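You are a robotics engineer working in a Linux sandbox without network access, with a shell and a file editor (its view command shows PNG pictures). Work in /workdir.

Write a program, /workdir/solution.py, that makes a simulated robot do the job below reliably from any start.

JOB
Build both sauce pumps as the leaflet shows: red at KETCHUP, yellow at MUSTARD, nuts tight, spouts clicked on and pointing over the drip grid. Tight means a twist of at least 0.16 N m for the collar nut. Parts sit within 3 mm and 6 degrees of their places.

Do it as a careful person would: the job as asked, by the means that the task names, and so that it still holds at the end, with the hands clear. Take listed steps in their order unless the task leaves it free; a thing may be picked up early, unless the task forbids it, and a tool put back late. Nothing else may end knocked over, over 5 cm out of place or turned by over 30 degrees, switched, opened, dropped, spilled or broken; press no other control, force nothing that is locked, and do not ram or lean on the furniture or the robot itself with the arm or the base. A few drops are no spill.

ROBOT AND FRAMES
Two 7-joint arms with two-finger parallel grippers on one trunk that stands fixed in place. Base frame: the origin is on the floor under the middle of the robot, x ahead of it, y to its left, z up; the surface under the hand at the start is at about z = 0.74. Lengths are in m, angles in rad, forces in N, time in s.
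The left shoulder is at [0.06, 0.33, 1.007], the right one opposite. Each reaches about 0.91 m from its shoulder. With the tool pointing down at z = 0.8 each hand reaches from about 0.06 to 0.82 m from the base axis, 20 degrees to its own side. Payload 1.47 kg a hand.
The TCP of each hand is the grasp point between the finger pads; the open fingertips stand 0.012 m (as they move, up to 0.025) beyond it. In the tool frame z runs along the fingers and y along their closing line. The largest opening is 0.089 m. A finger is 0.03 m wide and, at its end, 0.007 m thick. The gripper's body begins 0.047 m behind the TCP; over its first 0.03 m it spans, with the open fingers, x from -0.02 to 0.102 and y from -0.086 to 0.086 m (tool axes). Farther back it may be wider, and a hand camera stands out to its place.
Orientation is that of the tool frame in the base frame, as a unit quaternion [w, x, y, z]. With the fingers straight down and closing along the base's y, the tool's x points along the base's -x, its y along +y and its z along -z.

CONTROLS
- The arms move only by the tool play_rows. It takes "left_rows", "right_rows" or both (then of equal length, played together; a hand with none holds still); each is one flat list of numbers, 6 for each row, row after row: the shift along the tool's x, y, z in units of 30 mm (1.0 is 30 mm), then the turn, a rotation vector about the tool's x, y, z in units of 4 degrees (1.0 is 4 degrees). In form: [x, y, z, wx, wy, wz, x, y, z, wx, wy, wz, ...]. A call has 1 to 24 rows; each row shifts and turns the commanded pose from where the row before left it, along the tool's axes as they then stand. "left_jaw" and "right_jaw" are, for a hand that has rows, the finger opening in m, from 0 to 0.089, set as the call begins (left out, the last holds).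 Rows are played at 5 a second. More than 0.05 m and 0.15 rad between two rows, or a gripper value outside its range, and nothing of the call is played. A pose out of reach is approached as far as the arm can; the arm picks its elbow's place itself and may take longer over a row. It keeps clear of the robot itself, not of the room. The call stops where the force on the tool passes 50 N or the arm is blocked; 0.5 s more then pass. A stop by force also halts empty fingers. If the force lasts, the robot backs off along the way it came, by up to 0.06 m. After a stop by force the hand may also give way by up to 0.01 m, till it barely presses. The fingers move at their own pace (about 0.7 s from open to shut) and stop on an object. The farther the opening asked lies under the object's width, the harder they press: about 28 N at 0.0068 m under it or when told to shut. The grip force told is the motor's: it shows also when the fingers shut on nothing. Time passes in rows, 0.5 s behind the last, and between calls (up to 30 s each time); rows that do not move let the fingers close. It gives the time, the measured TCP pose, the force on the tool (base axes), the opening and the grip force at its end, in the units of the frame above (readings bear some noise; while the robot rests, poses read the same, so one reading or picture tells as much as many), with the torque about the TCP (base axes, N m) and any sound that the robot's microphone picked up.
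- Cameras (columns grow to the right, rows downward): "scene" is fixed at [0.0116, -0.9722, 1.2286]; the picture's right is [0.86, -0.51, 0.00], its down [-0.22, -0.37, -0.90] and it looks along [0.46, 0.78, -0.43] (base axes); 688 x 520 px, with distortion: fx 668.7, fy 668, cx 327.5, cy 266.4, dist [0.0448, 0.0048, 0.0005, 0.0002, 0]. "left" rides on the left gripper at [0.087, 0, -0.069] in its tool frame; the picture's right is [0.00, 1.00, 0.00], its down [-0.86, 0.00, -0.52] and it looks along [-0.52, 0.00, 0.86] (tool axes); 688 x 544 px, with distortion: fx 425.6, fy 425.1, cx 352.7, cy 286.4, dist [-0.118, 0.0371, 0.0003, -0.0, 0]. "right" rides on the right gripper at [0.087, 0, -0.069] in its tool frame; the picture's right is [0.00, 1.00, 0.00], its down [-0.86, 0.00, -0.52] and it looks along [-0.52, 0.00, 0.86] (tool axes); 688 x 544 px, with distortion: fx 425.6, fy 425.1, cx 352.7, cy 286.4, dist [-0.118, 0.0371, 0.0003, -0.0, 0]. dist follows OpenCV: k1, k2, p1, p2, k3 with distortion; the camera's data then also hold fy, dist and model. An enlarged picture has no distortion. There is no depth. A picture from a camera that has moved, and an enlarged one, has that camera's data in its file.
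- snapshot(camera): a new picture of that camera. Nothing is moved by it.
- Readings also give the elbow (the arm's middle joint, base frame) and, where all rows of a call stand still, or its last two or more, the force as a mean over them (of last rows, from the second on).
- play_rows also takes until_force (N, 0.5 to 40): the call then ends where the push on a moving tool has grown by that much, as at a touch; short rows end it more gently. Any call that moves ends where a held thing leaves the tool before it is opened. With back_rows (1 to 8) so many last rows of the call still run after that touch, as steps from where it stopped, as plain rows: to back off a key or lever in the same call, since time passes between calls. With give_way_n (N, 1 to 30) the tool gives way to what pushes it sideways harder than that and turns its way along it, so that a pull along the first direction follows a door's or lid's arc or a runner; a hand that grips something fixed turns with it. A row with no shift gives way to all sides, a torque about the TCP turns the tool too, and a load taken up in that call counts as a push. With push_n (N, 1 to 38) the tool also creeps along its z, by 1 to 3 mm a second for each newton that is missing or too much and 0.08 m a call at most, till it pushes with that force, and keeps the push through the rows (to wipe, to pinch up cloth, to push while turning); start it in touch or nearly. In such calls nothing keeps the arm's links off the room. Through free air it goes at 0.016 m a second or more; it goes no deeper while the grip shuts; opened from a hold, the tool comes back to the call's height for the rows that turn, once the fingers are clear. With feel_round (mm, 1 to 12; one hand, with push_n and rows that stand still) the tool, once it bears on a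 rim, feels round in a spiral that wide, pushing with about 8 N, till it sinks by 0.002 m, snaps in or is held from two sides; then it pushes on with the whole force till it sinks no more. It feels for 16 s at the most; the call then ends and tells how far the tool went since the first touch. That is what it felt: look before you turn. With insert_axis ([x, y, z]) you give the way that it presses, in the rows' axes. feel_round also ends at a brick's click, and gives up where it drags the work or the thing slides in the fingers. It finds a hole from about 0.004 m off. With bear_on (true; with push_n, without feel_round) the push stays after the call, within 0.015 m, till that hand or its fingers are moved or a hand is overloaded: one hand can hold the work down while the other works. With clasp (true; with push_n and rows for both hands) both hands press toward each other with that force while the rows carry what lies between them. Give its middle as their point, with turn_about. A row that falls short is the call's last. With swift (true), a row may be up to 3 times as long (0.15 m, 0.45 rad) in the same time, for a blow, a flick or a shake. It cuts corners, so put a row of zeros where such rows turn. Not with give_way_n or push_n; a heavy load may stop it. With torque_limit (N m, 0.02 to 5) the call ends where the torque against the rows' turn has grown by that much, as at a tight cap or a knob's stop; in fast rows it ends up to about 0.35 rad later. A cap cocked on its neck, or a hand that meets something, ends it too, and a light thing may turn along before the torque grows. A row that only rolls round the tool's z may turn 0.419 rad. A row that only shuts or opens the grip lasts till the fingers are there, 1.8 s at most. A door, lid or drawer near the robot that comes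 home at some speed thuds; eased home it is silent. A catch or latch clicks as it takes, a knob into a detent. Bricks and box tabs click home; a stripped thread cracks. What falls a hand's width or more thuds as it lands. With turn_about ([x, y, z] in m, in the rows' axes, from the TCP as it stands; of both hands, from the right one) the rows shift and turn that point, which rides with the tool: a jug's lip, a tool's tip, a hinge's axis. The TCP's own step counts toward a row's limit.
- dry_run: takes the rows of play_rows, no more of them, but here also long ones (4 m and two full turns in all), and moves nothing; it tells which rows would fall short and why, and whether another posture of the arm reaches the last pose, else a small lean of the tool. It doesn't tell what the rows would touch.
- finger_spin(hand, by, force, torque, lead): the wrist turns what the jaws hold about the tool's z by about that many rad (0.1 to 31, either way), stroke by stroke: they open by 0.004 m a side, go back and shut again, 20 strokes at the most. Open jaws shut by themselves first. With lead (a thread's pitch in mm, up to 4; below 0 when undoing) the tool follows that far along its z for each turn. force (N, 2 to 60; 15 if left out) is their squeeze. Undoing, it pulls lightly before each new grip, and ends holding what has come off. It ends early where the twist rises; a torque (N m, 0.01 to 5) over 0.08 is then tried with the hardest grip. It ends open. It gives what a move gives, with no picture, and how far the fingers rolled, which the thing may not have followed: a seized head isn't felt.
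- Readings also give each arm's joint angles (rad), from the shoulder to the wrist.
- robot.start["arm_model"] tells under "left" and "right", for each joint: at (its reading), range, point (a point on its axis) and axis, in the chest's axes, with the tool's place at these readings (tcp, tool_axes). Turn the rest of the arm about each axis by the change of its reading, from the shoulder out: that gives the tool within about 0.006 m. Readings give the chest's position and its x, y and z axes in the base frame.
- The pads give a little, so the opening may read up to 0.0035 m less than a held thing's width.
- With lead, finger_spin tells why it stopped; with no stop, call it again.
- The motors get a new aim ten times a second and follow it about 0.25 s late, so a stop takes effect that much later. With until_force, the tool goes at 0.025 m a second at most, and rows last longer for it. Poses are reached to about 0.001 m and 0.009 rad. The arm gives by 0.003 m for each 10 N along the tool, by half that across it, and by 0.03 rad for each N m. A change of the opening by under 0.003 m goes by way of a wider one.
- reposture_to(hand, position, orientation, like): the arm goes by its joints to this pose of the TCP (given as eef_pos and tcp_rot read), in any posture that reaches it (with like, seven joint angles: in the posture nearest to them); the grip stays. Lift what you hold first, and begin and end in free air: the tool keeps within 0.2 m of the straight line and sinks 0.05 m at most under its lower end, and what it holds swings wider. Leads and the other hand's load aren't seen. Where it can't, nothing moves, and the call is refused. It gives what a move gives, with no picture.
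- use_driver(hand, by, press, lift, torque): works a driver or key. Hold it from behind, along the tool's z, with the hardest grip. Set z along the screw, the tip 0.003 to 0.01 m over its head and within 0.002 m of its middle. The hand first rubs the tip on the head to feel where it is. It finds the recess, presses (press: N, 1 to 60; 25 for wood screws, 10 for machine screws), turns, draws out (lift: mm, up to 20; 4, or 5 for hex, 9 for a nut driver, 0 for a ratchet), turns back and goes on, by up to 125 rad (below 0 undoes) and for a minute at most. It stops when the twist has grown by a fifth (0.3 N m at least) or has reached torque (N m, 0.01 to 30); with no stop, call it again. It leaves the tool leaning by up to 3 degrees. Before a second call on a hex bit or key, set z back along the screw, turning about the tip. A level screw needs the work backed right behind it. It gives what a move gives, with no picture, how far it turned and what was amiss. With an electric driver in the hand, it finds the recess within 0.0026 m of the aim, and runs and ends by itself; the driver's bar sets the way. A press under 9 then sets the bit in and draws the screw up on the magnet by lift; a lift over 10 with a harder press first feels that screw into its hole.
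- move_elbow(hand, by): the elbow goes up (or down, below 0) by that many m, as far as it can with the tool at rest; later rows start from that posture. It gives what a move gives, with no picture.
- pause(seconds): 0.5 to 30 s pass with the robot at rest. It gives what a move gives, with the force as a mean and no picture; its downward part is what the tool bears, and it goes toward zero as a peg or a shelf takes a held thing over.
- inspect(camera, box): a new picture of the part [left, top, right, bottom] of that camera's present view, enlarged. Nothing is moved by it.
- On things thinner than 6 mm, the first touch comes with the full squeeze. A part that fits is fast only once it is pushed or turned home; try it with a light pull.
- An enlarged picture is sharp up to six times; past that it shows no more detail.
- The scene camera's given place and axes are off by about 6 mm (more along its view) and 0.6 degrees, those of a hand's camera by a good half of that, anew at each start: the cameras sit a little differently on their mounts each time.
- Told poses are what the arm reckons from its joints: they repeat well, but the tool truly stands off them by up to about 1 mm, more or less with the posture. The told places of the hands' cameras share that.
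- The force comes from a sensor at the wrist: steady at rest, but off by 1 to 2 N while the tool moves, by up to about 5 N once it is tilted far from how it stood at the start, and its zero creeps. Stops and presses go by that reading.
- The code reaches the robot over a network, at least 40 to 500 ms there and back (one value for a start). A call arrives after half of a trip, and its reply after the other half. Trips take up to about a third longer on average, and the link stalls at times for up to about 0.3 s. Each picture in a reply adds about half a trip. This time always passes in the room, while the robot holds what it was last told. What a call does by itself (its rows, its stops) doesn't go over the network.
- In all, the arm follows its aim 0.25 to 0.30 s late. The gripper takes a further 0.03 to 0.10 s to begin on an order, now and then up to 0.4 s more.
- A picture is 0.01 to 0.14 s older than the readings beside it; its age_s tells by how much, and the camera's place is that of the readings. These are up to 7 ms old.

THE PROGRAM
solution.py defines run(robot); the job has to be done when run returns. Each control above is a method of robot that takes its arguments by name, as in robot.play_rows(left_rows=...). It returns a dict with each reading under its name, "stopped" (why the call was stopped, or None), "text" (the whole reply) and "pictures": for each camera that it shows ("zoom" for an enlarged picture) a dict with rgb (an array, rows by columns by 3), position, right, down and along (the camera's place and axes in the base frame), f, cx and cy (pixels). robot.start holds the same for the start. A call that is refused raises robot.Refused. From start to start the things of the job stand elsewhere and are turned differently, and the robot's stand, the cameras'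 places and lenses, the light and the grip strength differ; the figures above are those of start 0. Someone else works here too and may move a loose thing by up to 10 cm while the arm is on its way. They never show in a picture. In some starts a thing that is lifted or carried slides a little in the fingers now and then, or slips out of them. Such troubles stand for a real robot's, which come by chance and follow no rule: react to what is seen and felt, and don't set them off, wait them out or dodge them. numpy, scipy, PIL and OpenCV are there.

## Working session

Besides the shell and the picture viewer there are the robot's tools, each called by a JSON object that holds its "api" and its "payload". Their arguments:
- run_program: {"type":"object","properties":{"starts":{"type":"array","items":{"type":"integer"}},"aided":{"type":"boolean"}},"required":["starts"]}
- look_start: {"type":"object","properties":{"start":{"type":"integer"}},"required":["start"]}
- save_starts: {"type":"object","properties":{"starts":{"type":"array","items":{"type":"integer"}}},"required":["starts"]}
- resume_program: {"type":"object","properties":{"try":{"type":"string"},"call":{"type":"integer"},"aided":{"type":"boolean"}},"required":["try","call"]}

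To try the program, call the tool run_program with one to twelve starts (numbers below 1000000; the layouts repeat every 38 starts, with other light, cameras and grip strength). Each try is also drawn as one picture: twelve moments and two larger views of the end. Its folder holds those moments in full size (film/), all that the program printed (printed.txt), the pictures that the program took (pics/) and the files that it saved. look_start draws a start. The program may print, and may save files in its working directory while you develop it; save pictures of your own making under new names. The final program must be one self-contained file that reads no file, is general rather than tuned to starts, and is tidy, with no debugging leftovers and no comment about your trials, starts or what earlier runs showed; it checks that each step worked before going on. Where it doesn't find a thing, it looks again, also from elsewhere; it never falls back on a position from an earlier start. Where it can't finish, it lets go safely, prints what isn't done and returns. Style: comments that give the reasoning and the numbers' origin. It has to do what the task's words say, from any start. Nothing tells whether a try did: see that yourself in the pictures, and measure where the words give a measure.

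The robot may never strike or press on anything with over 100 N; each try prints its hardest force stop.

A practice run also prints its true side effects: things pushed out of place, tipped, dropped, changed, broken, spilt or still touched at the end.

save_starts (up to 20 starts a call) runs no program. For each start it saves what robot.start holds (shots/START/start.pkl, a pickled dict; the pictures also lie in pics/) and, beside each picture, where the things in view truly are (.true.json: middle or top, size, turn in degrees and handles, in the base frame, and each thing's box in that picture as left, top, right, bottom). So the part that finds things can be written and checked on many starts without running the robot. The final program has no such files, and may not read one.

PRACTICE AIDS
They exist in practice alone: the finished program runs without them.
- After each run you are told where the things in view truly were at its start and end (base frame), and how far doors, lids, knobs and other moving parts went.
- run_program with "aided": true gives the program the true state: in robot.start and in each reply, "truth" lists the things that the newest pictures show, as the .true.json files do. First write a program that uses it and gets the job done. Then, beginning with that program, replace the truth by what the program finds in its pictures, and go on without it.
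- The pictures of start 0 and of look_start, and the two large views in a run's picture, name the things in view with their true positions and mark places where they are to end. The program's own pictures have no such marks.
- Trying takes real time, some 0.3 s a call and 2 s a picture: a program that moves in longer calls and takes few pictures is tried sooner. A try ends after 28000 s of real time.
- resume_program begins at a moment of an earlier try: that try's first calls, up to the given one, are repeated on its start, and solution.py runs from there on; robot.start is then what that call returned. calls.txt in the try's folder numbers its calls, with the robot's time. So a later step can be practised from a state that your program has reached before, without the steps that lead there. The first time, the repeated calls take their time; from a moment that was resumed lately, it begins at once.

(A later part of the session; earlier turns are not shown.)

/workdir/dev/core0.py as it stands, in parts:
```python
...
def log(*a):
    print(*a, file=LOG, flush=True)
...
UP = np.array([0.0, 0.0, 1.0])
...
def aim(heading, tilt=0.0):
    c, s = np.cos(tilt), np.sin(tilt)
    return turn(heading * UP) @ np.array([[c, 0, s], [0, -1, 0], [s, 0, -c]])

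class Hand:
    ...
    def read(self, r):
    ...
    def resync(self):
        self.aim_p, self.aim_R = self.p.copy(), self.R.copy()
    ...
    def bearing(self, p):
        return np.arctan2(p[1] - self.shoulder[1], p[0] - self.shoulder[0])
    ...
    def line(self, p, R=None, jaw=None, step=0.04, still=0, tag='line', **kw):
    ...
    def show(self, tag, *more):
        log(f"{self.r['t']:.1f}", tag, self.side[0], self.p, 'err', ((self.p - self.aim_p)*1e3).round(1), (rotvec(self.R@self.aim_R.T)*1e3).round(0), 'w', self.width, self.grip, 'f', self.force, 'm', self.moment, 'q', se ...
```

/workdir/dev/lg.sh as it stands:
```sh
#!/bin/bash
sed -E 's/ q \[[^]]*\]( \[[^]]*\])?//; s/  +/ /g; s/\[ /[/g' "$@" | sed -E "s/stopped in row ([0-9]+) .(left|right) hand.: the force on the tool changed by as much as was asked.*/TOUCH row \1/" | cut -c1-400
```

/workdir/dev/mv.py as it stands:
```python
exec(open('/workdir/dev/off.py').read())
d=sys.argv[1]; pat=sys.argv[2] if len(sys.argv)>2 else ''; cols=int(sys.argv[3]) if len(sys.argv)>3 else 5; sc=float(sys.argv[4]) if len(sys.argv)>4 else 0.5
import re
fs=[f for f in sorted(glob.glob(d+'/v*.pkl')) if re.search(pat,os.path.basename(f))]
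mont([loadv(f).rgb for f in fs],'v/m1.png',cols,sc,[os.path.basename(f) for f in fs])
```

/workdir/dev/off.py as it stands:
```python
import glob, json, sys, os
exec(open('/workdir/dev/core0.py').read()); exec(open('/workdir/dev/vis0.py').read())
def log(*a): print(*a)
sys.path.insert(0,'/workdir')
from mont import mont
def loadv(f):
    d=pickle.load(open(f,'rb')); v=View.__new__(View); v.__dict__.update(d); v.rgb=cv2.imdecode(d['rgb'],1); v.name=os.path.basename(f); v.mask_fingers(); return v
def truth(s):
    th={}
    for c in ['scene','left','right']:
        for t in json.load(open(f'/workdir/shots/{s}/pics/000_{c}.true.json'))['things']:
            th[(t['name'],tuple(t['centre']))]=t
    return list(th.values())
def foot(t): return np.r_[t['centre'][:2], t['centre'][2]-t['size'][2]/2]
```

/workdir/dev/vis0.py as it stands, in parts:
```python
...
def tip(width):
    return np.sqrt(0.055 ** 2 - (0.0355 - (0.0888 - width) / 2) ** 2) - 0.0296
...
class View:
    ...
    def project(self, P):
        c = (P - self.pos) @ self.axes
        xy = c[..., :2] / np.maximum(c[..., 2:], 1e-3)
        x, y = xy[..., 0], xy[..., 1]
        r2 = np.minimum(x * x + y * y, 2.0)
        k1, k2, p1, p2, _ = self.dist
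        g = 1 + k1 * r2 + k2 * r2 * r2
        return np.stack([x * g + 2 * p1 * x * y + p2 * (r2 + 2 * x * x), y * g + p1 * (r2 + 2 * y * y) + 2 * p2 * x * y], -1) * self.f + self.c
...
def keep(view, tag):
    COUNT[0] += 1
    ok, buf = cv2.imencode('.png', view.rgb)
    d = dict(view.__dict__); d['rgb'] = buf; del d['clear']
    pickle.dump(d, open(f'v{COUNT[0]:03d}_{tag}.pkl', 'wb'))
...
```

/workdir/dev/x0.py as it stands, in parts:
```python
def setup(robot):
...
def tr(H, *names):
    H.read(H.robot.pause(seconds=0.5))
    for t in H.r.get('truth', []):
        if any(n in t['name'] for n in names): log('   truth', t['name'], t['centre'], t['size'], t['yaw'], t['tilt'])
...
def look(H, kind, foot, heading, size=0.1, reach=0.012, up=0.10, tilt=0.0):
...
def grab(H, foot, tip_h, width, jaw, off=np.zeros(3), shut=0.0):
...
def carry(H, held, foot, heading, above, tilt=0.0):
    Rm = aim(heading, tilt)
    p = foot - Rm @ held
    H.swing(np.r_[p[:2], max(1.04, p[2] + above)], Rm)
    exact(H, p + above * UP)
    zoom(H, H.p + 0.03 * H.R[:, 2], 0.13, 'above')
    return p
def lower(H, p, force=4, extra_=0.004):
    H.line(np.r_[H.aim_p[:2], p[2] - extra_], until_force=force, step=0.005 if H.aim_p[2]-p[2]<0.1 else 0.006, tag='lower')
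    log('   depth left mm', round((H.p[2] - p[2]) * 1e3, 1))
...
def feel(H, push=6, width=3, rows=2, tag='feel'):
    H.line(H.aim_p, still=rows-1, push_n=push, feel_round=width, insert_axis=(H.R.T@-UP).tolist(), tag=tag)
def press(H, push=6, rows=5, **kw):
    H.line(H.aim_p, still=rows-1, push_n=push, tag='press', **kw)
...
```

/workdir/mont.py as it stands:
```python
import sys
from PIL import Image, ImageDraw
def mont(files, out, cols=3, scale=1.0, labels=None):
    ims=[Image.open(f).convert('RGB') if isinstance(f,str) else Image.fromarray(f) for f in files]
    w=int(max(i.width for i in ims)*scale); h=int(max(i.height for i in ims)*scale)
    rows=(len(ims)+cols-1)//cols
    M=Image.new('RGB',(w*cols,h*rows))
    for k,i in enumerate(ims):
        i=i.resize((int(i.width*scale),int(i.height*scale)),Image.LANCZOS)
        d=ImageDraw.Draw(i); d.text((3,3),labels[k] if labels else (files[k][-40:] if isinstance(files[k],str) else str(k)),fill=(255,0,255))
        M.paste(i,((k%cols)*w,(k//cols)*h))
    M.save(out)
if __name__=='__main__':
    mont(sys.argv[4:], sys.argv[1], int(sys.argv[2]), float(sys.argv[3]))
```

View /workdir/v/m1.png

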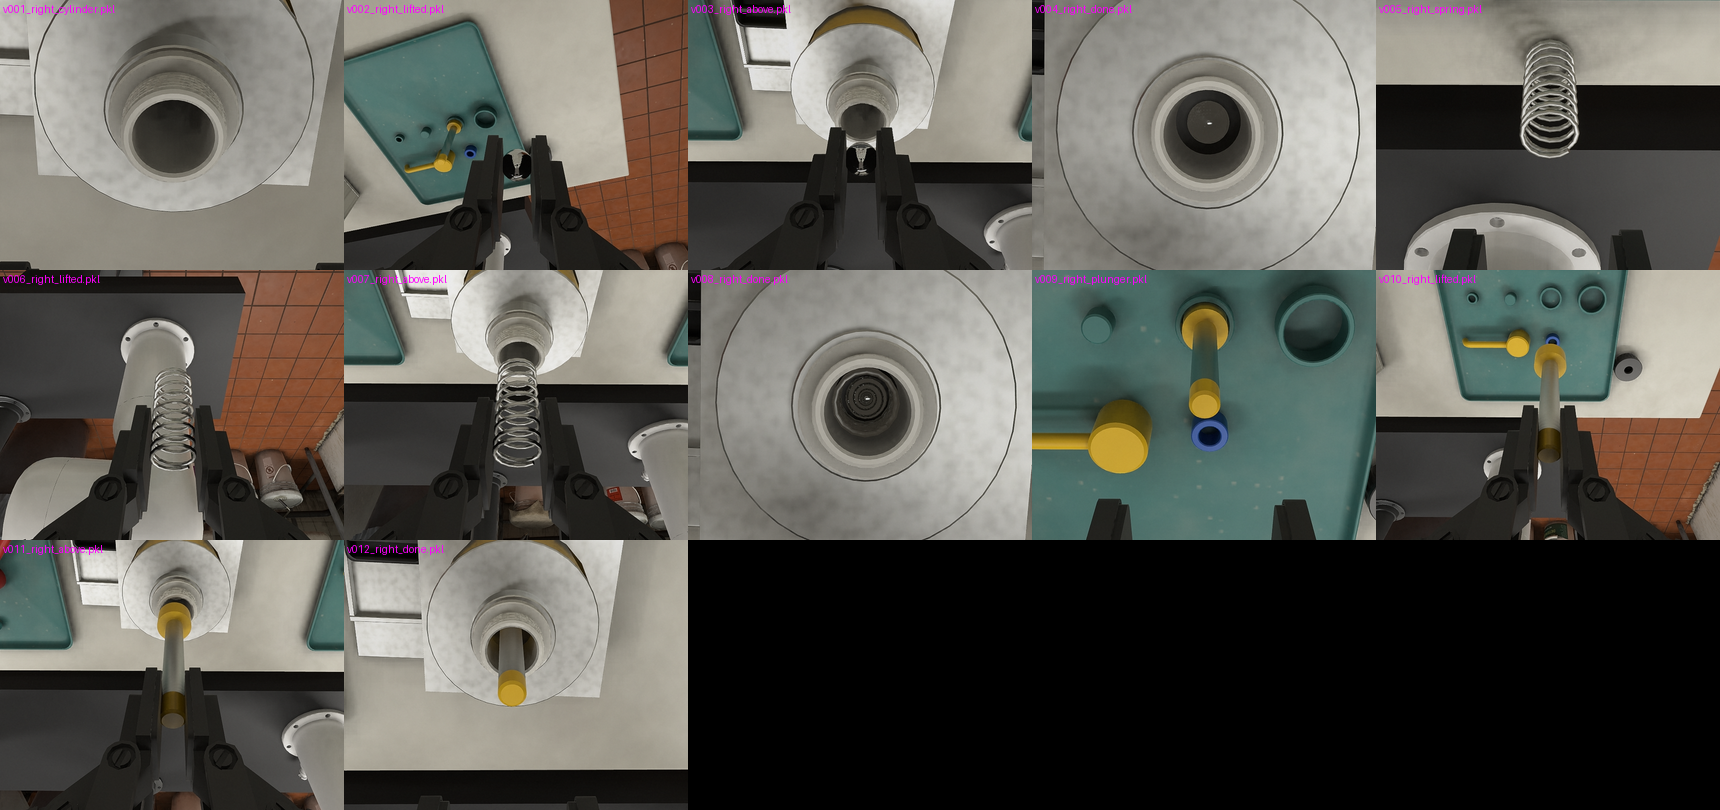

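```bash
cd /workdir && head -3 runs/011_start0/calls.txt; tail -5 runs/011_start0/calls.txt; cat >> dev/x0.py <<'E'
def spin(H, **kw):
    H.read(H.robot.finger_spin(hand=H.side, **kw)); H.show('spin'); H.resync()
def scene(H, P, tag):
    pic = H.robot.start['pictures']['scene']; v = View(pic)
    mid = v.project(np.array(P)); half=np.array([60,45])
    pic = H.robot.inspect(camera='scene', box=[int(round(b)) for b in np.r_[mid - half, mid + half]])['pictures']['zoom']
    keep(View(pic), 'scene_'+tag)
E
cat > dev/e10.py <<'E'
def run(robot):
    L, H = setup(robot)
    rod=look(H,'plunger',np.array([0.375,-0.067,0.832]),0.6,0.08)
    foot=look(H,'nut',np.array([0.318,-0.538,0.74]),-0.6,0.08)
    held=grab(H, foot, 0.005, 0.044, 0.065)
    p=carry(H, held, rod*[1,1,0]+0.869*UP, 0.6, 0.070)
    lower(H,p,3); scene(H,rod+0.06*UP,'a')
    if H.p[2]-p[2]>0.012:
        feel(H); scene(H,rod+0.06*UP,'b')
    tr(H,'nut','cyl','plunger','lid','yellow sauce')
    for i in range(3):
        spin(H, by=6.3, force=15, torque=0.2, lead=2.0); scene(H,rod+0.06*UP,'c')
        tr(H,'nut','cyl','plunger','lid','yellow sauce')
E
cat dev/core0.py dev/vis0.py dev/x0.py dev/e10.py > solution.py
```

```text
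1 4.1 s reposture_to
2 7.9 s reposture_to
3 10.0 s play_rows
131 267.6 s play_rows
132 269.5 s play_rows
133 271.2 s play_rows
134 271.6 s inspect
135 273.1 s pause
```

{"api": "resume_program", "payload": {"try": "011_start0", "call": 135, "aided": true}}

```text
start 0: the program ran to its end; ended at 387 s after 32 calls; force stops 0; side effects: sauce collar yellow on the floor; picture: runs/012_start0/film.png
truly, at the start (base frame, m): sauce pump stand middle [0.436, -0.043, 0.773], turned 178.0 degrees; drip grid middle [0.298, -0.385, 0.753], turned -90.0 degrees; red sauce jar middle [0.525, 0.265, 0.794], turned -90.0 degrees; pump lid middle [0.528, 0.135, 0.755], turned 11.0 degrees; pump cylinder middle [0.448, 0.423, 0.796], turned 96.0 degrees; valve ball middle [0.289, 0.177, 0.752], turned -41.0 degrees; return spring middle [0.527, 0.363, 0.767], turned -23.0 degrees; red-tipped plunger middle [0.43, 0.232, 0.794], turned -90.0 degrees; portion ring middle [0.293, 0.347, 0.747], turned -145.0 degrees; yellow sauce jar middle [0.525, -0.445, 0.794], turned -90.0 degrees; pump lid middle [0.525, -0.325, 0.755], turned -90.0 degrees; pump cylinder middle [0.426, -0.582, 0.796], turned -167.0 degrees; valve ball middle [0.557, -0.567, 0.748], turned 130.0 degrees; return spring middle [0.215, -0.36, 0.767], turned -135.0 degrees; yellow-tipped plunger middle [0.43, -0.412, 0.794], turned -90.0 degrees; portion ring middle [0.365, -0.415, 0.751], turned -90.0 degrees
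truly, at the end (base frame, m): sauce pump stand middle [0.436, -0.043, 0.773], turned 178.0 degrees; drip grid middle [0.479, 0.014, 0.762], turned -3.0 degrees; red sauce jar middle [0.525, 0.265, 0.794], turned -90.0 degrees; pump lid middle [0.528, 0.135, 0.755], turned 11.0 degrees; pump cylinder middle [0.448, 0.423, 0.796], turned 96.0 degrees; valve ball middle [0.289, 0.177, 0.752], turned -41.0 degrees; red-tipped plunger middle [0.43, 0.232, 0.794], turned -90.0 degrees; portion ring middle [0.293, 0.347, 0.747], turned -145.0 degrees; yellow sauce jar middle [0.374, -0.069, 0.798], turned -91.0 degrees; pump lid middle [0.375, -0.068, 0.852], turned -91.0 degrees; pump cylinder middle [0.375, -0.067, 0.827], turned -153.0 degrees; yellow-tipped plunger middle [0.374, -0.067, 0.882], turned -101.0 degrees; portion ring middle [0.36, -0.425, 0.751], turned -90.0 degrees; collar nut middle [0.32, 0.247, 0.753], turned 167.0 degrees; red spout middle [0.383, 0.139, 0.759], turned 48.0 degrees; yellow spout middle [0.361, -0.338, 0.759], turned 180.0 degrees
```

```bash
cd /workdir && sed -i 's/cut -c1-400/cut -c1-600/' dev/lg.sh; dev/lg.sh runs/012_start0/log.txt | grep -v "^[0-9.]* \(line\|swing\|fix\).*\] *$"; python3 dev/mv.py runs/012_start0 '' 4 0.6
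```

```text
look plunger [0.3749 -0.0669 0.832 ] 0.47 0.55
look nut [0.3176 -0.5377 0.74 ] 0.78 0.82
292.4 shut r [0.3199 -0.5407 0.7774] err [3.6 -2.7 8.6] [2. -15. -1.] w 0.0432 27.5 f [-2.1 -0.7 17.8] m [0.23 -0.24 0.01] 
295.1 lift r [0.3202 -0.5408 1.0398] err [0.3 -0.1 -0.2] [3. 1. -1.] w 0.0432 27.4 f [0.2 -0.6 0.1] m [0.06 0.04 -0.01] 
303.6 lower r [0.3787 -0.0644 0.9682] err [0.2 -0. 65.8] [-3. 1. 3.] w 0.0432 27.6 f [0.2 0. 0.3] m [-0.03 0.05 -0.01] TOUCH row 4
 depth left mm 61.8
309.9 feel r [0.3803 -0.0642 0.9475] err [1.6 0.2 -20.7] [0. 0. 0.] w 0.0429 27.7 f [0.4 0. 1.6] m [-0.01 0.06 -0.02] stopped in row 2 (right hand): it sank and bears again, or is held from two sides; the commanded pose is now the measured one the right tool went since the first touch: [0.001, -0.0004, -0.008] stopped in row 2 (right hand): it sank and bears again, or is held from two sides; the commanded pose is now the measured one
 truth pump lid [0.528, 0.135, 0.755] [0.096, 0.096, 0.022] 11.0 0
 truth pump cylinder [0.448, 0.423, 0.796] [0.042, 0.042, 0.112] 96.0 0
 truth red-tipped plunger [0.43, 0.232, 0.794] [0.024, 0.024, 0.1] -90.0 0
 truth yellow sauce jar [0.375, -0.07, 0.798] [0.094, 0.094, 0.1] -90.0 0
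 truth pump lid [0.375, -0.068, 0.852] [0.096, 0.096, 0.022] -91.0 0
 truth pump cylinder [0.375, -0.067, 0.827] [0.042, 0.042, 0.112] -149.0 0
 truth yellow-tipped plunger [0.374, -0.069, 0.882] [0.024, 0.024, 0.1] -88.0 1
 truth collar nut [0.32, 0.247, 0.753] [0.044, 0.044, 0.019] 167.0 0
340.8 spin r [0.3799 -0.0635 0.9472] err [-0.4 0.7 -0.3] [1. -4. -19.] w 0.0639 0.1 f [0. -0.9 0.5] m [0.11 0. 0. ] fingers rolled: 6.301 strokes: 4
 truth pump lid [0.528, 0.135, 0.755] [0.096, 0.096, 0.022] 11.0 0
 truth pump cylinder [0.448, 0.423, 0.796] [0.042, 0.042, 0.112] 96.0 0
 truth red-tipped plunger [0.43, 0.232, 0.794] [0.024, 0.024, 0.1] -90.0 0
 truth yellow sauce jar [0.375, -0.07, 0.798] [0.094, 0.094, 0.1] -90.0 0
 truth pump lid [0.375, -0.068, 0.852] [0.096, 0.096, 0.022] -91.0 0
 truth pump cylinder [0.375, -0.067, 0.827] [0.042, 0.042, 0.112] -149.0 0
 truth yellow-tipped plunger [0.375, -0.068, 0.882] [0.024, 0.024, 0.1] -90.0 0
 truth collar nut [0.32, 0.247, 0.753] [0.044, 0.044, 0.019] 167.0 0
364.1 spin r [0.3786 -0.0641 0.9472] err [-1.3 -0.6 0. ] [2. -1. 521.] w 0.012 28.1 f [0.1 0. 0.5] m [0. -0.01 -0.01] the grip shut on nothing heard: thud fingers rolled: 2.618 strokes: 2 stopped: the grip shut on nothing
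 truth pump lid [0.528, 0.135, 0.755] [0.096, 0.096, 0.022] 11.0 0
 truth pump cylinder [0.448, 0.423, 0.796] [0.042, 0.042, 0.112] 96.0 0
 truth red-tipped plunger [0.43, 0.232, 0.794] [0.024, 0.024, 0.1] -90.0 0
 truth yellow sauce jar [0.374, -0.069, 0.798] [0.094, 0.094, 0.1] -91.0 0
 truth pump lid [0.375, -0.068, 0.852] [0.096, 0.096, 0.022] -92.0 0
 truth pump cylinder [0.375, -0.067, 0.827] [0.042, 0.042, 0.112] -152.0 0
 truth yellow-tipped plunger [0.376, -0.067, 0.882] [0.024, 0.024, 0.1] -92.0 1
 truth collar nut [0.32, 0.247, 0.753] [0.044, 0.044, 0.019] 167.0 0
384.9 spin r [0.3764 -0.0653 0.9471] err [-2.2 -1.2 -0.1] [-18. -0. 3134.] w 0.0183 0.1 f [-0.1 -0.2 0.2] m [0. 0. -0.01] fingers rolled: 6.283 strokes: 3
 truth pump lid [0.528, 0.135, 0.755] [0.096, 0.096, 0.022] 11.0 0
 truth pump cylinder [0.448, 0.423, 0.796] [0.042, 0.042, 0.112] 96.0 0
 truth red-tipped plunger [0.43, 0.232, 0.794] [0.024, 0.024, 0.1] -90.0 0
 truth yellow sauce jar [0.374, -0.069, 0.798] [0.094, 0.094, 0.1] -91.0 0
 truth pump lid [0.375, -0.068, 0.852] [0.096, 0.096, 0.022] -91.0 0
 truth pump cylinder [0.375, -0.067, 0.827] [0.042, 0.042, 0.112] -153.0 0
 truth yellow-tipped plunger [0.374, -0.067, 0.882] [0.024, 0.024, 0.1] -101.0 0
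 truth collar nut [0.32, 0.247, 0.753] [0.044, 0.044, 0.019] 167.0 0
```

View /workdir/v/m1.png

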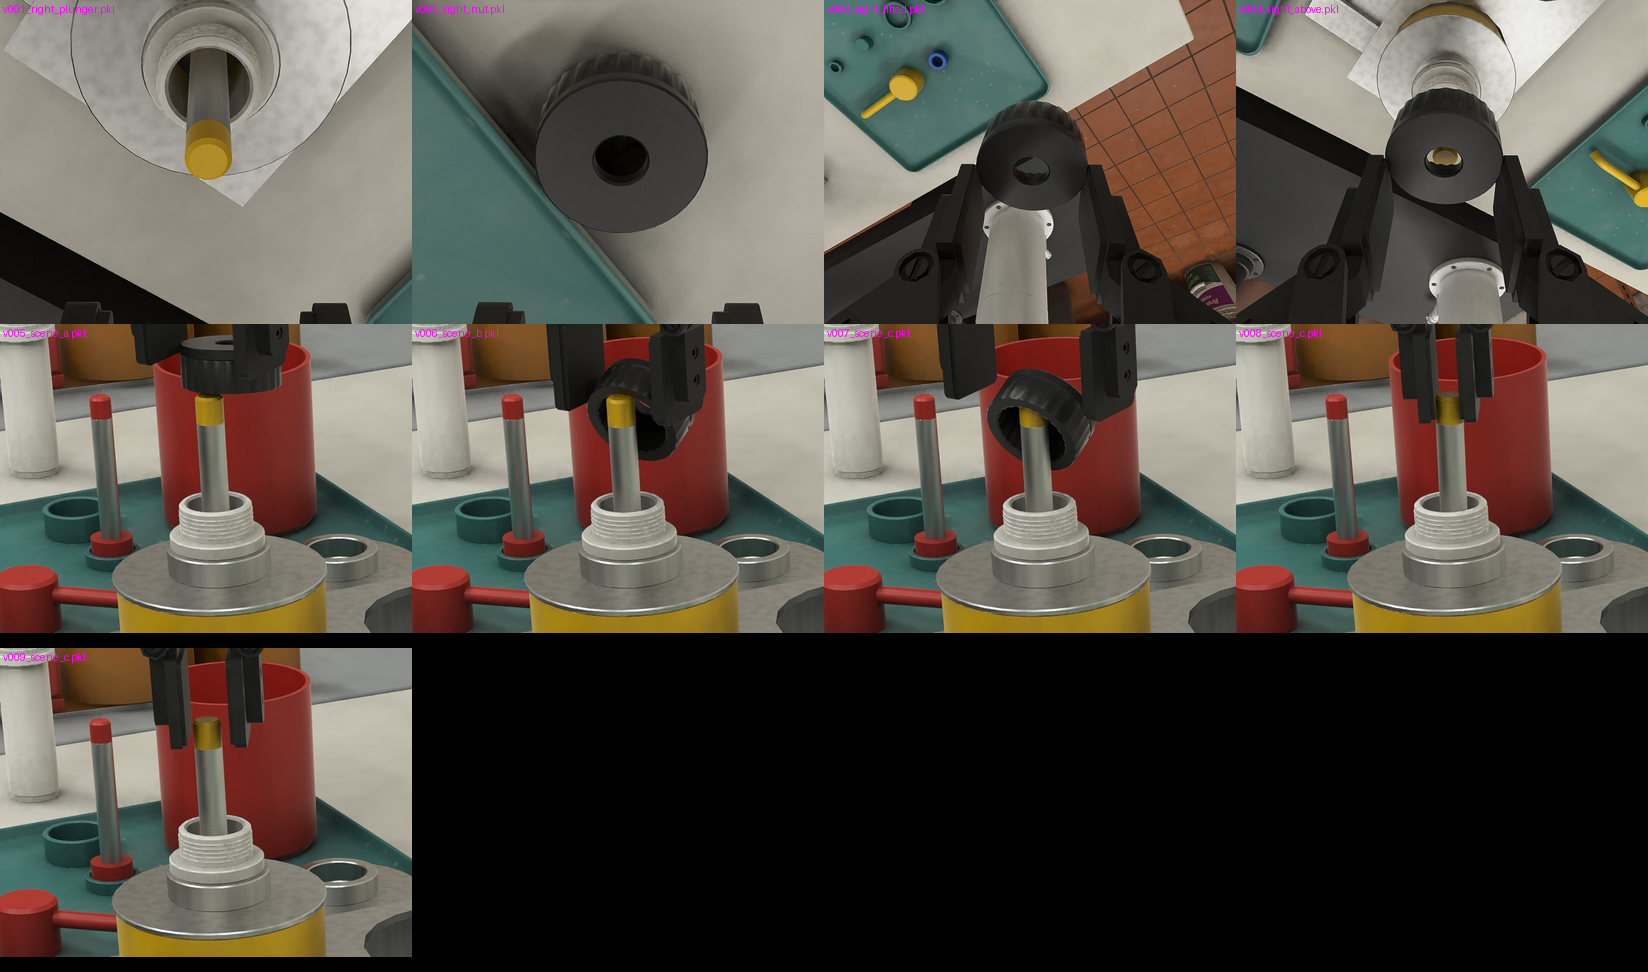

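```bash
cd /workdir && cat > dev/e10.py <<'E'
def run(robot):
    L, H = setup(robot)
    rod=look(H,'plunger',np.array([0.375,-0.067,0.832]),0.6,0.08)
    foot=look(H,'nut',np.array([0.318,-0.538,0.74]),-1.57,0.08)
    held=grab(H, foot, 0.003, 0.044, 0.06)
    p=carry(H, held, rod*[1,1,0]+0.869*UP, 0.6, 0.070)
    lower(H,p,3); scene(H,rod+0.06*UP,'a')
    if H.p[2]-p[2]>0.016:
        feel(H); scene(H,rod+0.06*UP,'b')
    tr(H,'nut','cyl','plunger','lid','yellow sauce')
    if H.p[2]-p[2]>0.016: return
    for i in range(3):
        spin(H, by=6.3, force=15, torque=0.2, lead=2.0); scene(H,rod+0.06*UP,'c')
        tr(H,'nut','cyl','plunger','lid','yellow sauce')
E
cat dev/core0.py dev/vis0.py dev/x0.py dev/e10.py > solution.py
```

```text
(no output)
```

{"api": "resume_program", "payload": {"try": "011_start0", "call": 135, "aided": true}}

```text
start 0: the program ran to its end; ended at 398 s after 28 calls; force stops 0; side effects: none; picture: runs/013_start0/film.png
truly, at the start (base frame, m): sauce pump stand middle [0.436, -0.043, 0.773], turned 178.0 degrees; drip grid middle [0.298, -0.385, 0.753], turned -90.0 degrees; red sauce jar middle [0.525, 0.265, 0.794], turned -90.0 degrees; pump lid middle [0.528, 0.135, 0.755], turned 11.0 degrees; pump cylinder middle [0.448, 0.423, 0.796], turned 96.0 degrees; valve ball middle [0.289, 0.177, 0.752], turned -41.0 degrees; return spring middle [0.527, 0.363, 0.767], turned -23.0 degrees; red-tipped plunger middle [0.43, 0.232, 0.794], turned -90.0 degrees; portion ring middle [0.293, 0.347, 0.747], turned -145.0 degrees; yellow sauce jar middle [0.525, -0.445, 0.794], turned -90.0 degrees; pump lid middle [0.525, -0.325, 0.755], turned -90.0 degrees; pump cylinder middle [0.426, -0.582, 0.796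], turned -167.0 degrees; valve ball middle [0.557, -0.567, 0.748], turned 130.0 degrees; return spring middle [0.215, -0.36, 0.767], turned -135.0 degrees; yellow-tipped plunger middle [0.43, -0.412, 0.794], turned -90.0 degrees; portion ring middle [0.365, -0.415, 0.751], turned -90.0 degrees
truly, at the end (base frame, m): sauce pump stand middle [0.436, -0.043, 0.773], turned 178.0 degrees; drip grid middle [0.479, 0.014, 0.762], turned -3.0 degrees; red sauce jar middle [0.525, 0.265, 0.794], turned -90.0 degrees; pump lid middle [0.528, 0.135, 0.755], turned 11.0 degrees; pump cylinder middle [0.448, 0.423, 0.796], turned 96.0 degrees; valve ball middle [0.289, 0.177, 0.752], turned -41.0 degrees; red-tipped plunger middle [0.43, 0.232, 0.794], turned -90.0 degrees; portion ring middle [0.293, 0.347, 0.747], turned -145.0 degrees; yellow sauce jar middle [0.374, -0.069, 0.798], turned -92.0 degrees; pump lid middle [0.374, -0.068, 0.852], turned -93.0 degrees; pump cylinder middle [0.374, -0.067, 0.827], turned 82.0 degrees; yellow-tipped plunger middle [0.374, -0.068, 0.882], turned 143.0 degrees; portion ring middle [0.365, -0.415, 0.751], turned -90.0 degrees; collar nut middle [0.32, 0.247, 0.753], turned 167.0 degrees; red spout middle [0.383, 0.139, 0.759], turned 48.0 degrees; collar nut middle [0.374, -0.067, 0.884], turned -102.0 degrees
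```

```bash
cd /workdir && dev/lg.sh runs/013_start0/log.txt | grep -v "^[0-9.]* \(line\|swing\|fix\).*\] *$" | grep -v "truth.*\[0\.[0-9]*, 0\.[1-4]"; python3 dev/mv.py runs/013_start0 '' 4 0.6
```

```text
look plunger [0.3749 -0.0669 0.832 ] 0.51 0.54
look nut [0.3175 -0.5376 0.74 ] 0.64 0.57
290.9 shut r [0.3174 -0.5373 0.7671] err [-0.1 0.3 0.3] [-0. 3. -1.] w 0.0423 27.8 f [-0.3 -0.5 0.7] m [0.06 -0.03 -0.01] 
293.6 lift r [0.3177 -0.5371 1.0401] err [0.3 0.2 0.1] [-0. 3. -1.] w 0.0423 28.3 f [-0.1 0. 0.5] m [-0.03 -0.01 -0.01] 
302.6 lower r [0.3755 -0.0668 0.9096] err [0.8 0.3 17.5] [0. 0. 1.] w 0.0423 27.5 f [0. 0.1 0.8] m [-0.04 -0.03 -0.01] TOUCH row 14
 depth left mm 13.5
 truth yellow sauce jar [0.375, -0.07, 0.798] [0.094, 0.094, 0.1] -90.0 0
 truth pump lid [0.375, -0.068, 0.852] [0.096, 0.096, 0.022] -91.0 0
 truth pump cylinder [0.375, -0.067, 0.827] [0.042, 0.042, 0.112] -149.0 0
 truth yellow-tipped plunger [0.376, -0.067, 0.882] [0.024, 0.024, 0.1] -88.0 0
 truth collar nut [0.376, -0.066, 0.893] [0.044, 0.044, 0.019] -101.0 0
333.4 spin r [0.3755 -0.0671 0.9092] err [0. -0.3 -0.4] [1. -2. -29.] w 0.0633 0.0 f [-0.2 -0.2 0.4] m [0.01 -0.04 -0.01] fingers rolled: 6.301 strokes: 4
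 truth yellow sauce jar [0.374, -0.069, 0.798] [0.094, 0.094, 0.1] -91.0 0
 truth pump lid [0.374, -0.068, 0.852] [0.096, 0.096, 0.022] -92.0 0
 truth pump cylinder [0.375, -0.067, 0.827] [0.042, 0.042, 0.112] 24.0 0
 truth yellow-tipped plunger [0.375, -0.068, 0.882] [0.024, 0.024, 0.1] 86.0 0
 truth collar nut [0.375, -0.067, 0.884] [0.044, 0.044, 0.019] -99.0 0
364.6 spin r [0.3745 -0.0671 0.9088] err [-1. 0. -0.4] [-4. -1. -19.] w 0.0639 0.0 f [-0.2 -0.3 0.2] m [0.04 -0.03 -0.01] fingers rolled: 6.301 strokes: 4
 truth yellow sauce jar [0.374, -0.069, 0.798] [0.094, 0.094, 0.1] -91.0 0
 truth pump lid [0.374, -0.068, 0.852] [0.096, 0.096, 0.022] -92.0 0
 truth pump cylinder [0.374, -0.067, 0.827] [0.042, 0.042, 0.112] 53.0 0
 truth yellow-tipped plunger [0.374, -0.068, 0.882] [0.024, 0.024, 0.1] 114.0 0
 truth collar nut [0.374, -0.067, 0.884] [0.044, 0.044, 0.019] -100.0 0
395.9 spin r [0.3734 -0.0672 0.9092] err [-1.1 -0.1 0.4] [1. -4. -19.] w 0.0639 0.0 f [-0.3 -0.4 0.7] m [0.04 -0.06 -0.01] fingers rolled: 6.301 strokes: 4
 truth yellow sauce jar [0.374, -0.069, 0.798] [0.094, 0.094, 0.1] -92.0 0
 truth pump lid [0.374, -0.068, 0.852] [0.096, 0.096, 0.022] -93.0 0
 truth pump cylinder [0.374, -0.067, 0.827] [0.042, 0.042, 0.112] 82.0 0
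 truth yellow-tipped plunger [0.374, -0.068, 0.882] [0.024, 0.024, 0.1] 143.0 0
 truth collar nut [0.374, -0.067, 0.884] [0.044, 0.044, 0.019] -102.0 0
```

View /workdir/v/m1.png

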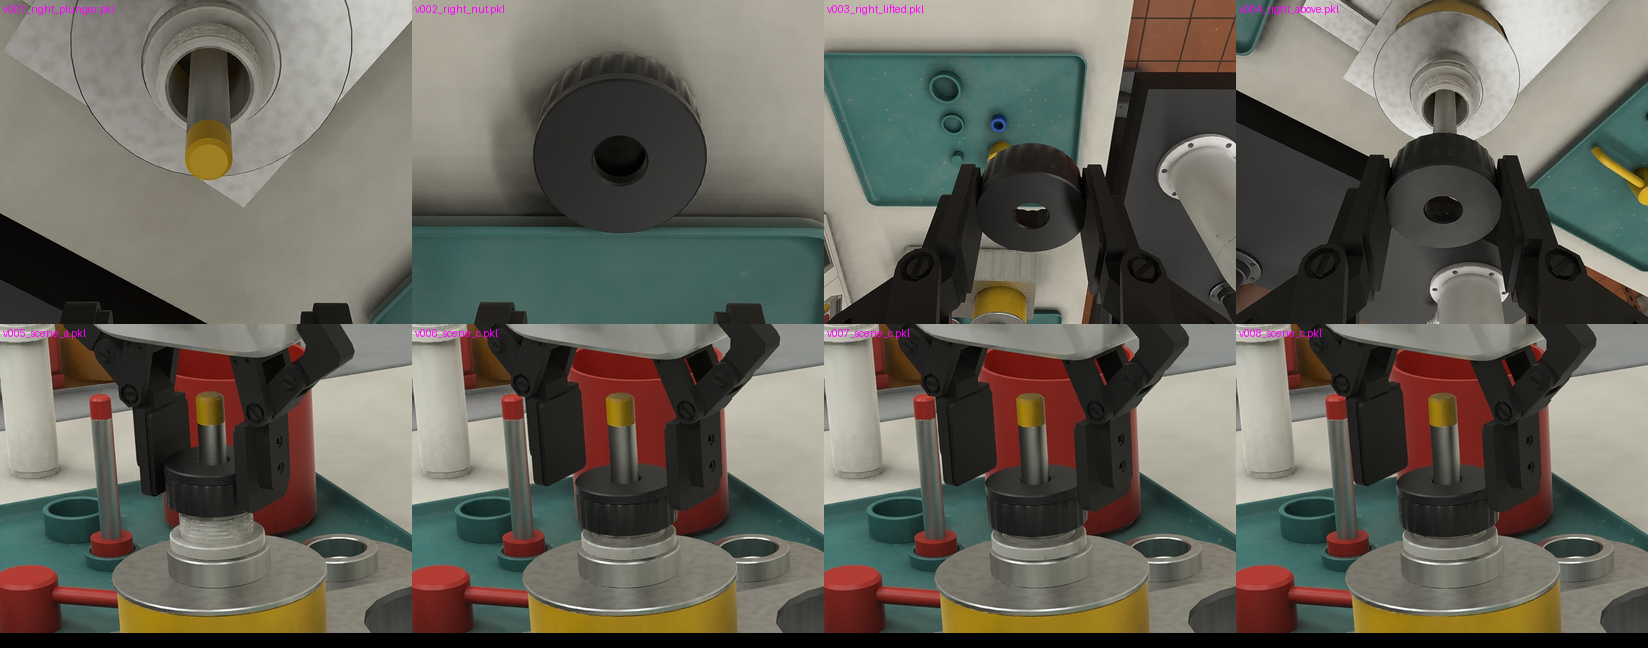

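```bash
cd /workdir && ls v | grep -v tmp_ | head -80; ls runs/00[2-5]*/pics | head -80
```

```text
a.png
b.png
m1.png
m2.png
m3.png
runs/002_start0/pics:
000_left.json
000_left.png
000_right.json
000_right.png
000_scene.json
000_scene.png
001_zoom.json
001_zoom.png
002_zoom.json
002_zoom.png
003_zoom.json
003_zoom.png
004_zoom.json
004_zoom.png
005_zoom.json
005_zoom.png
006_zoom.json
006_zoom.png

runs/003_start0/pics:
000_left.json
000_left.png
000_right.json
000_right.png
000_scene.json
000_scene.png
003_left.json
003_left.png
004_zoom.json
004_zoom.png
009_left.json
009_left.png

runs/004_start0/pics:
000_left.json
000_left.png
000_right.json
000_right.png
000_scene.json
000_scene.png
001_zoom.json
001_zoom.png
002_zoom.json
002_zoom.png
003_zoom.json
003_zoom.png
004_zoom.json
004_zoom.png
005_zoom.json
005_zoom.png
006_zoom.json
006_zoom.png
009_left.json
009_left.png
010_zoom.json
010_zoom.png
012_left.json
012_left.png
013_zoom.json
013_zoom.png
016_left.json
016_left.png
017_zoom.json
017_zoom.png
019_left.json
019_left.png
020_zoom.json
020_zoom.png
023_left.json
023_left.png
024_zoom.json
024_zoom.png
026_right.json
026_right.png
027_zoom.json
027_zoom.png
030_right.json
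030_right.png
031_zoom.json
```

```bash
cd /workdir && python3 mont.py v/a.png 3 0.9 runs/004_start0/pics/00[1-6]_zoom.png
```

```text
(no output)
```

View /workdir/v/a.png

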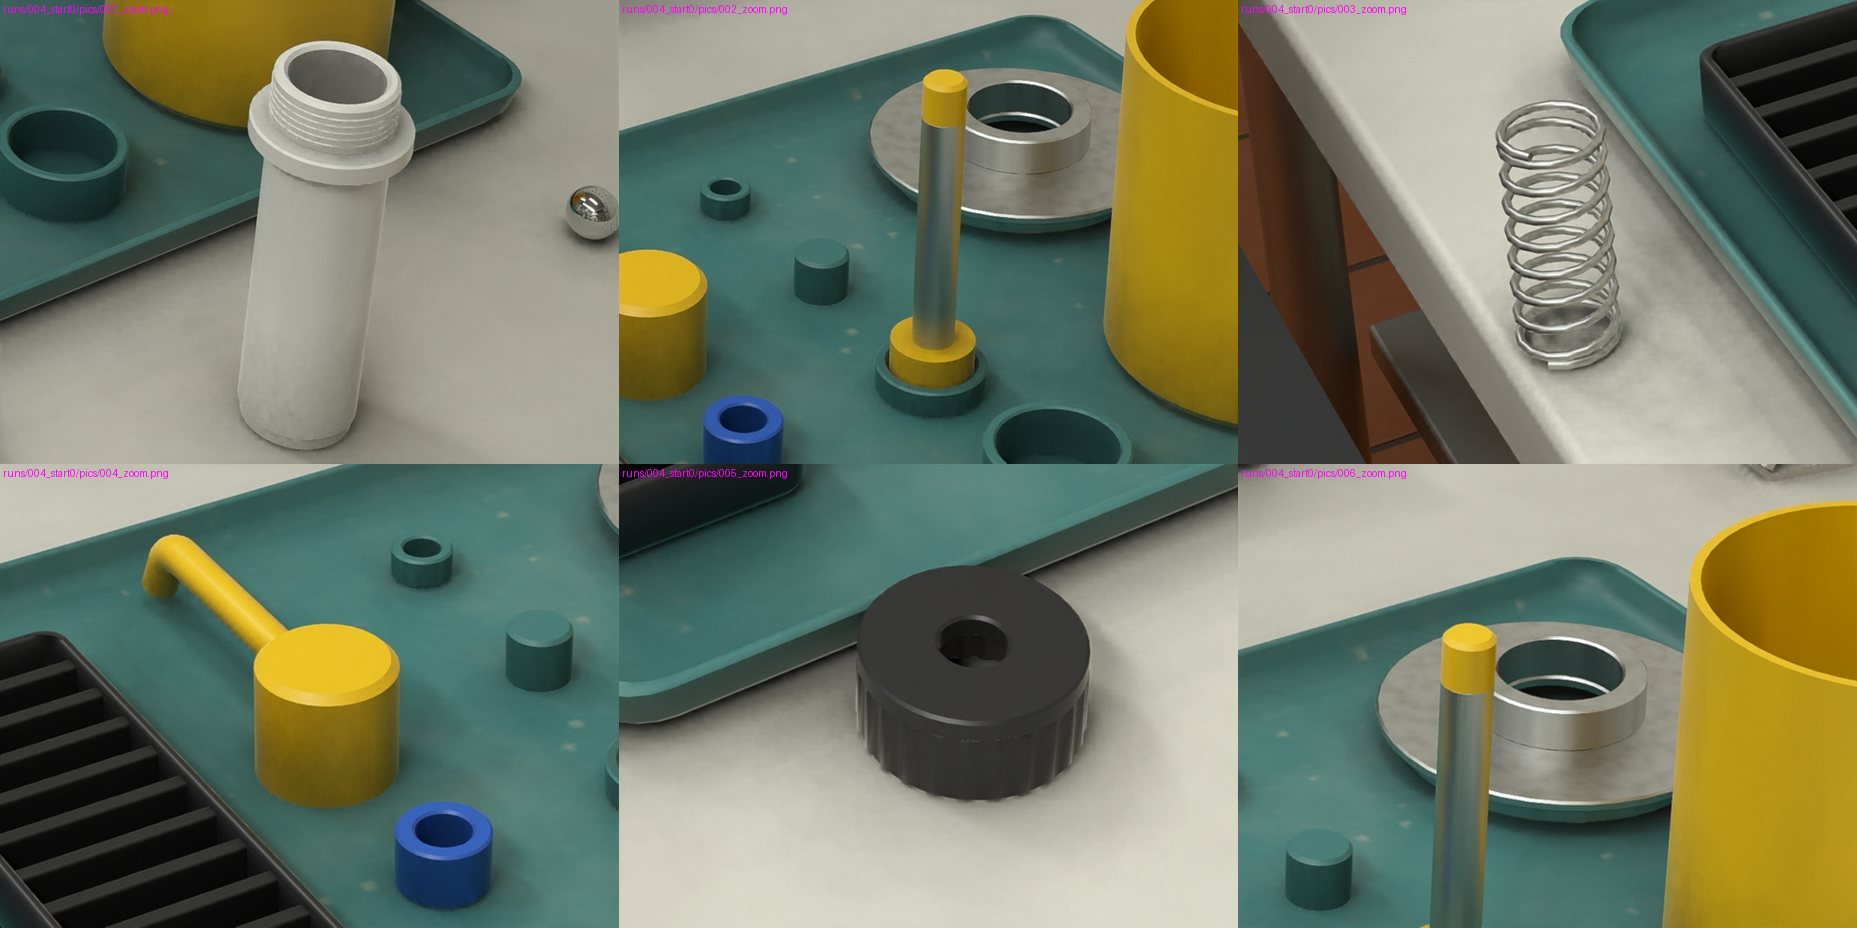

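```bash
cd /workdir && python3 mont.py v/a.png 3 0.95 runs/002_start0/pics/00[1-6]_zoom.png
```

```text
(no output)
```

View /workdir/v/a.png

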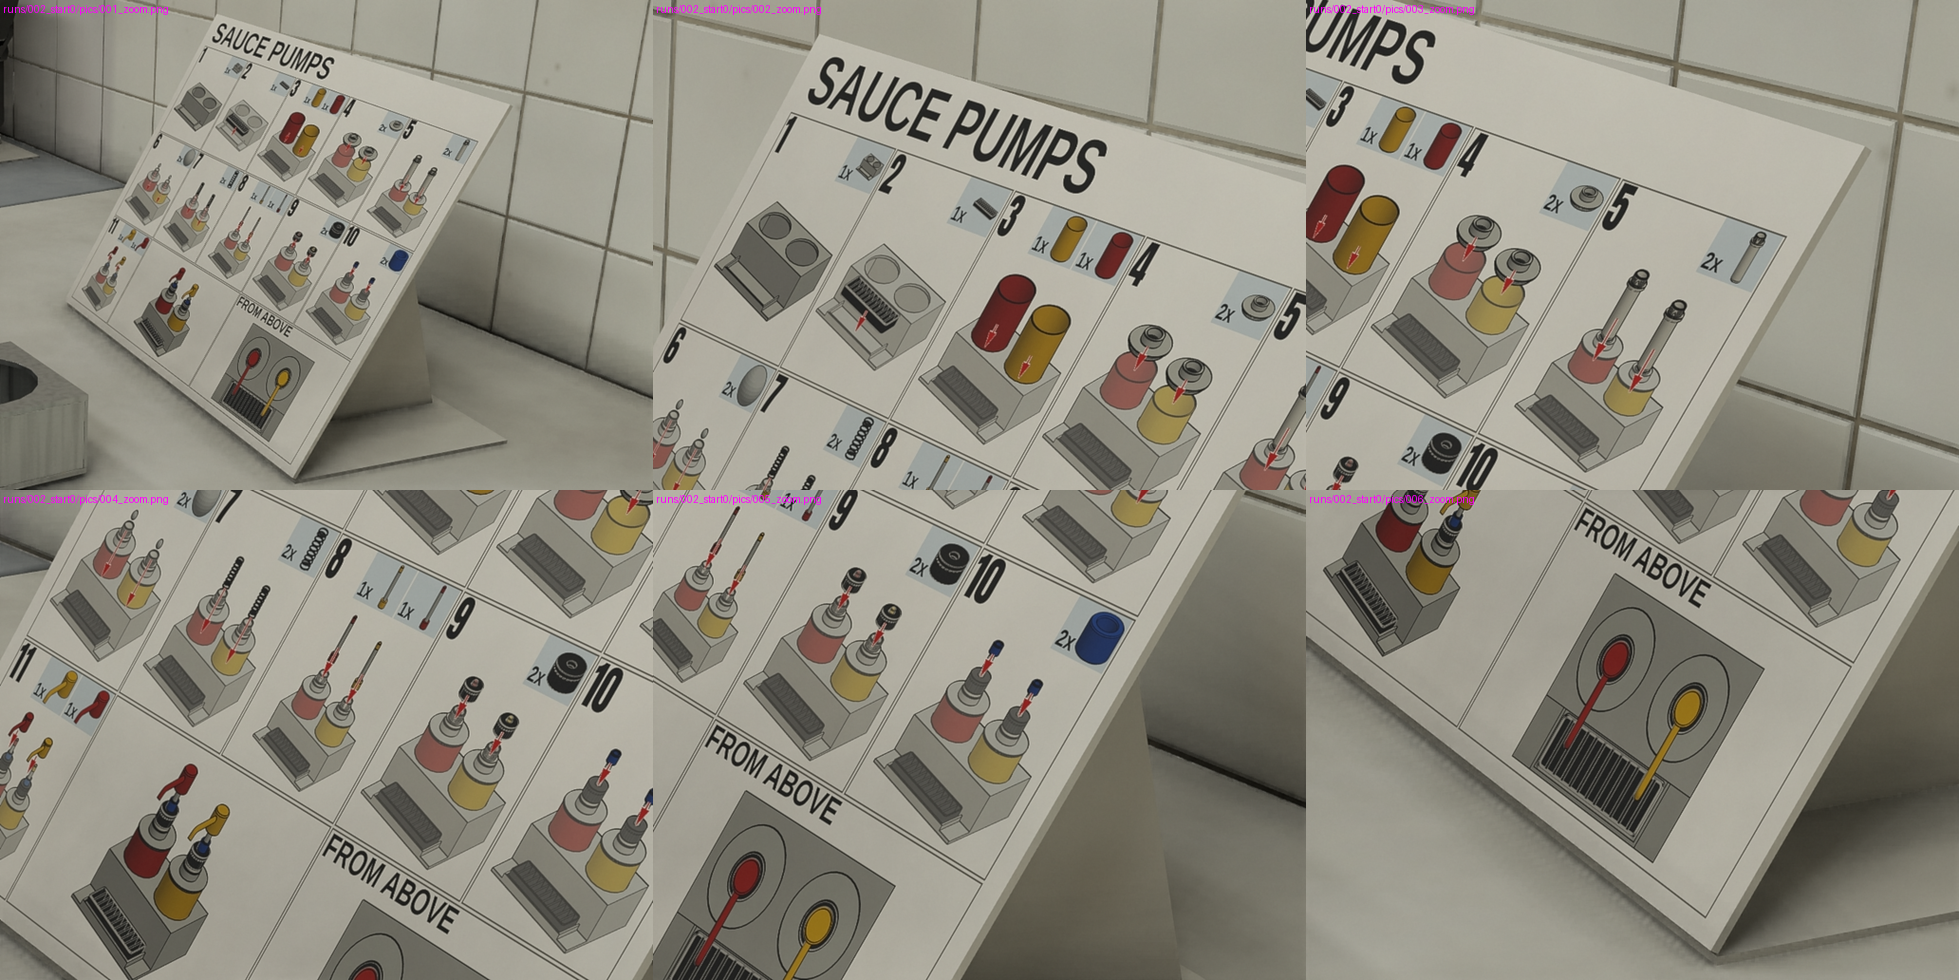

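```bash
cd /workdir && tail -1 runs/013_start0/calls.txt; cat >> dev/x0.py <<'E'
def roll(H, by, step=0.2, still=0, tag='roll', **kw):
    n=int(np.ceil(abs(by)/step))
    rows=[[0,0,0,0,0,by/n/np.radians(4)]]*n+[[0]*6]*still
    H.read(H.robot.play_rows(**{H.side+'_rows':np.ravel(rows).astype(float).tolist()}, **kw)); H.show(tag); log('    q7',H.q[6]); H.resync()
def tr2(H):
    H.read(H.robot.pause(seconds=0.5))
    log('   T',[(t['name'][-6:],t['centre'],t['yaw'],t['tilt']) for t in H.r['truth'] if np.hypot(t['centre'][0]-H.p[0],t['centre'][1]-H.p[1])<0.04 ], 'f',H.force,'m',H.moment)
E
cat > dev/e11.py <<'E'
def run(robot):
    L, H = setup(robot)
    c=np.array([0.3745,-0.0675,0.876+tip(0.042)])
    b=H.bearing(c)
    H.line(c,aim(b+2.0),jaw=0.054,still=1); log(H.q)
    for push in (10,20,25,30,30,30):
        H.line(H.aim_p,jaw=0.0,still=3,tag='shut')
        press(H,push); tr2(H)
        for k in range(2):
            roll(H,2.0,push_n=push,torque_limit=0.3); tr2(H)
            if H.r['stopped']: break
        scene(H,c,'a')
        H.line(H.p,jaw=0.054,still=2,tag='open')
        H.line(H.p,aim(b),tag='back'); H.line(np.r_[c[:2],H.p[2]],aim(b+2.0),tag='back')
E
cat dev/core0.py dev/vis0.py dev/x0.py dev/e11.py > solution.py
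```

```text
163 397.9 s pause
```

{"api": "resume_program", "payload": {"try": "013_start0", "call": 163, "aided": true}}

```text
start 0: the program ran to its end; ended at 475 s after 69 calls; force stops 0; side effects: none; picture: runs/014_start0/film.png
truly, at the start (base frame, m): sauce pump stand middle [0.436, -0.043, 0.773], turned 178.0 degrees; drip grid middle [0.298, -0.385, 0.753], turned -90.0 degrees; red sauce jar middle [0.525, 0.265, 0.794], turned -90.0 degrees; pump lid middle [0.528, 0.135, 0.755], turned 11.0 degrees; pump cylinder middle [0.448, 0.423, 0.796], turned 96.0 degrees; valve ball middle [0.289, 0.177, 0.752], turned -41.0 degrees; return spring middle [0.527, 0.363, 0.767], turned -23.0 degrees; red-tipped plunger middle [0.43, 0.232, 0.794], turned -90.0 degrees; portion ring middle [0.293, 0.347, 0.747], turned -145.0 degrees; yellow sauce jar middle [0.525, -0.445, 0.794], turned -90.0 degrees; pump lid middle [0.525, -0.325, 0.755], turned -90.0 degrees; pump cylinder middle [0.426, -0.582, 0.796], turned -167.0 degrees; valve ball middle [0.557, -0.567, 0.748], turned 130.0 degrees; return spring middle [0.215, -0.36, 0.767], turned -135.0 degrees; yellow-tipped plunger middle [0.43, -0.412, 0.794], turned -90.0 degrees; portion ring middle [0.365, -0.415, 0.751], turned -90.0 degrees
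truly, at the end (base frame, m): sauce pump stand middle [0.436, -0.043, 0.773], turned 178.0 degrees; drip grid middle [0.479, 0.013, 0.762], turned -3.0 degrees; red sauce jar middle [0.525, 0.265, 0.794], turned -90.0 degrees; pump lid middle [0.528, 0.135, 0.755], turned 11.0 degrees; pump cylinder middle [0.448, 0.423, 0.796], turned 96.0 degrees; valve ball middle [0.289, 0.177, 0.752], turned -41.0 degrees; red-tipped plunger middle [0.43, 0.232, 0.794], turned -90.0 degrees; portion ring middle [0.293, 0.347, 0.747], turned -145.0 degrees; yellow sauce jar middle [0.374, -0.072, 0.798], turned -90.0 degrees; pump lid middle [0.373, -0.073, 0.852], turned -91.0 degrees; pump cylinder middle [0.373, -0.074, 0.827], turned -153.0 degrees; yellow-tipped plunger middle [0.373, -0.074, 0.882], turned -92.0 degrees; portion ring middle [0.365, -0.415, 0.751], turned -90.0 degrees; collar nut middle [0.32, 0.247, 0.753], turned 167.0 degrees; red spout middle [0.383, 0.139, 0.759], turned 48.0 degrees; collar nut middle [0.373, -0.074, 0.885], turned 105.0 degrees
```

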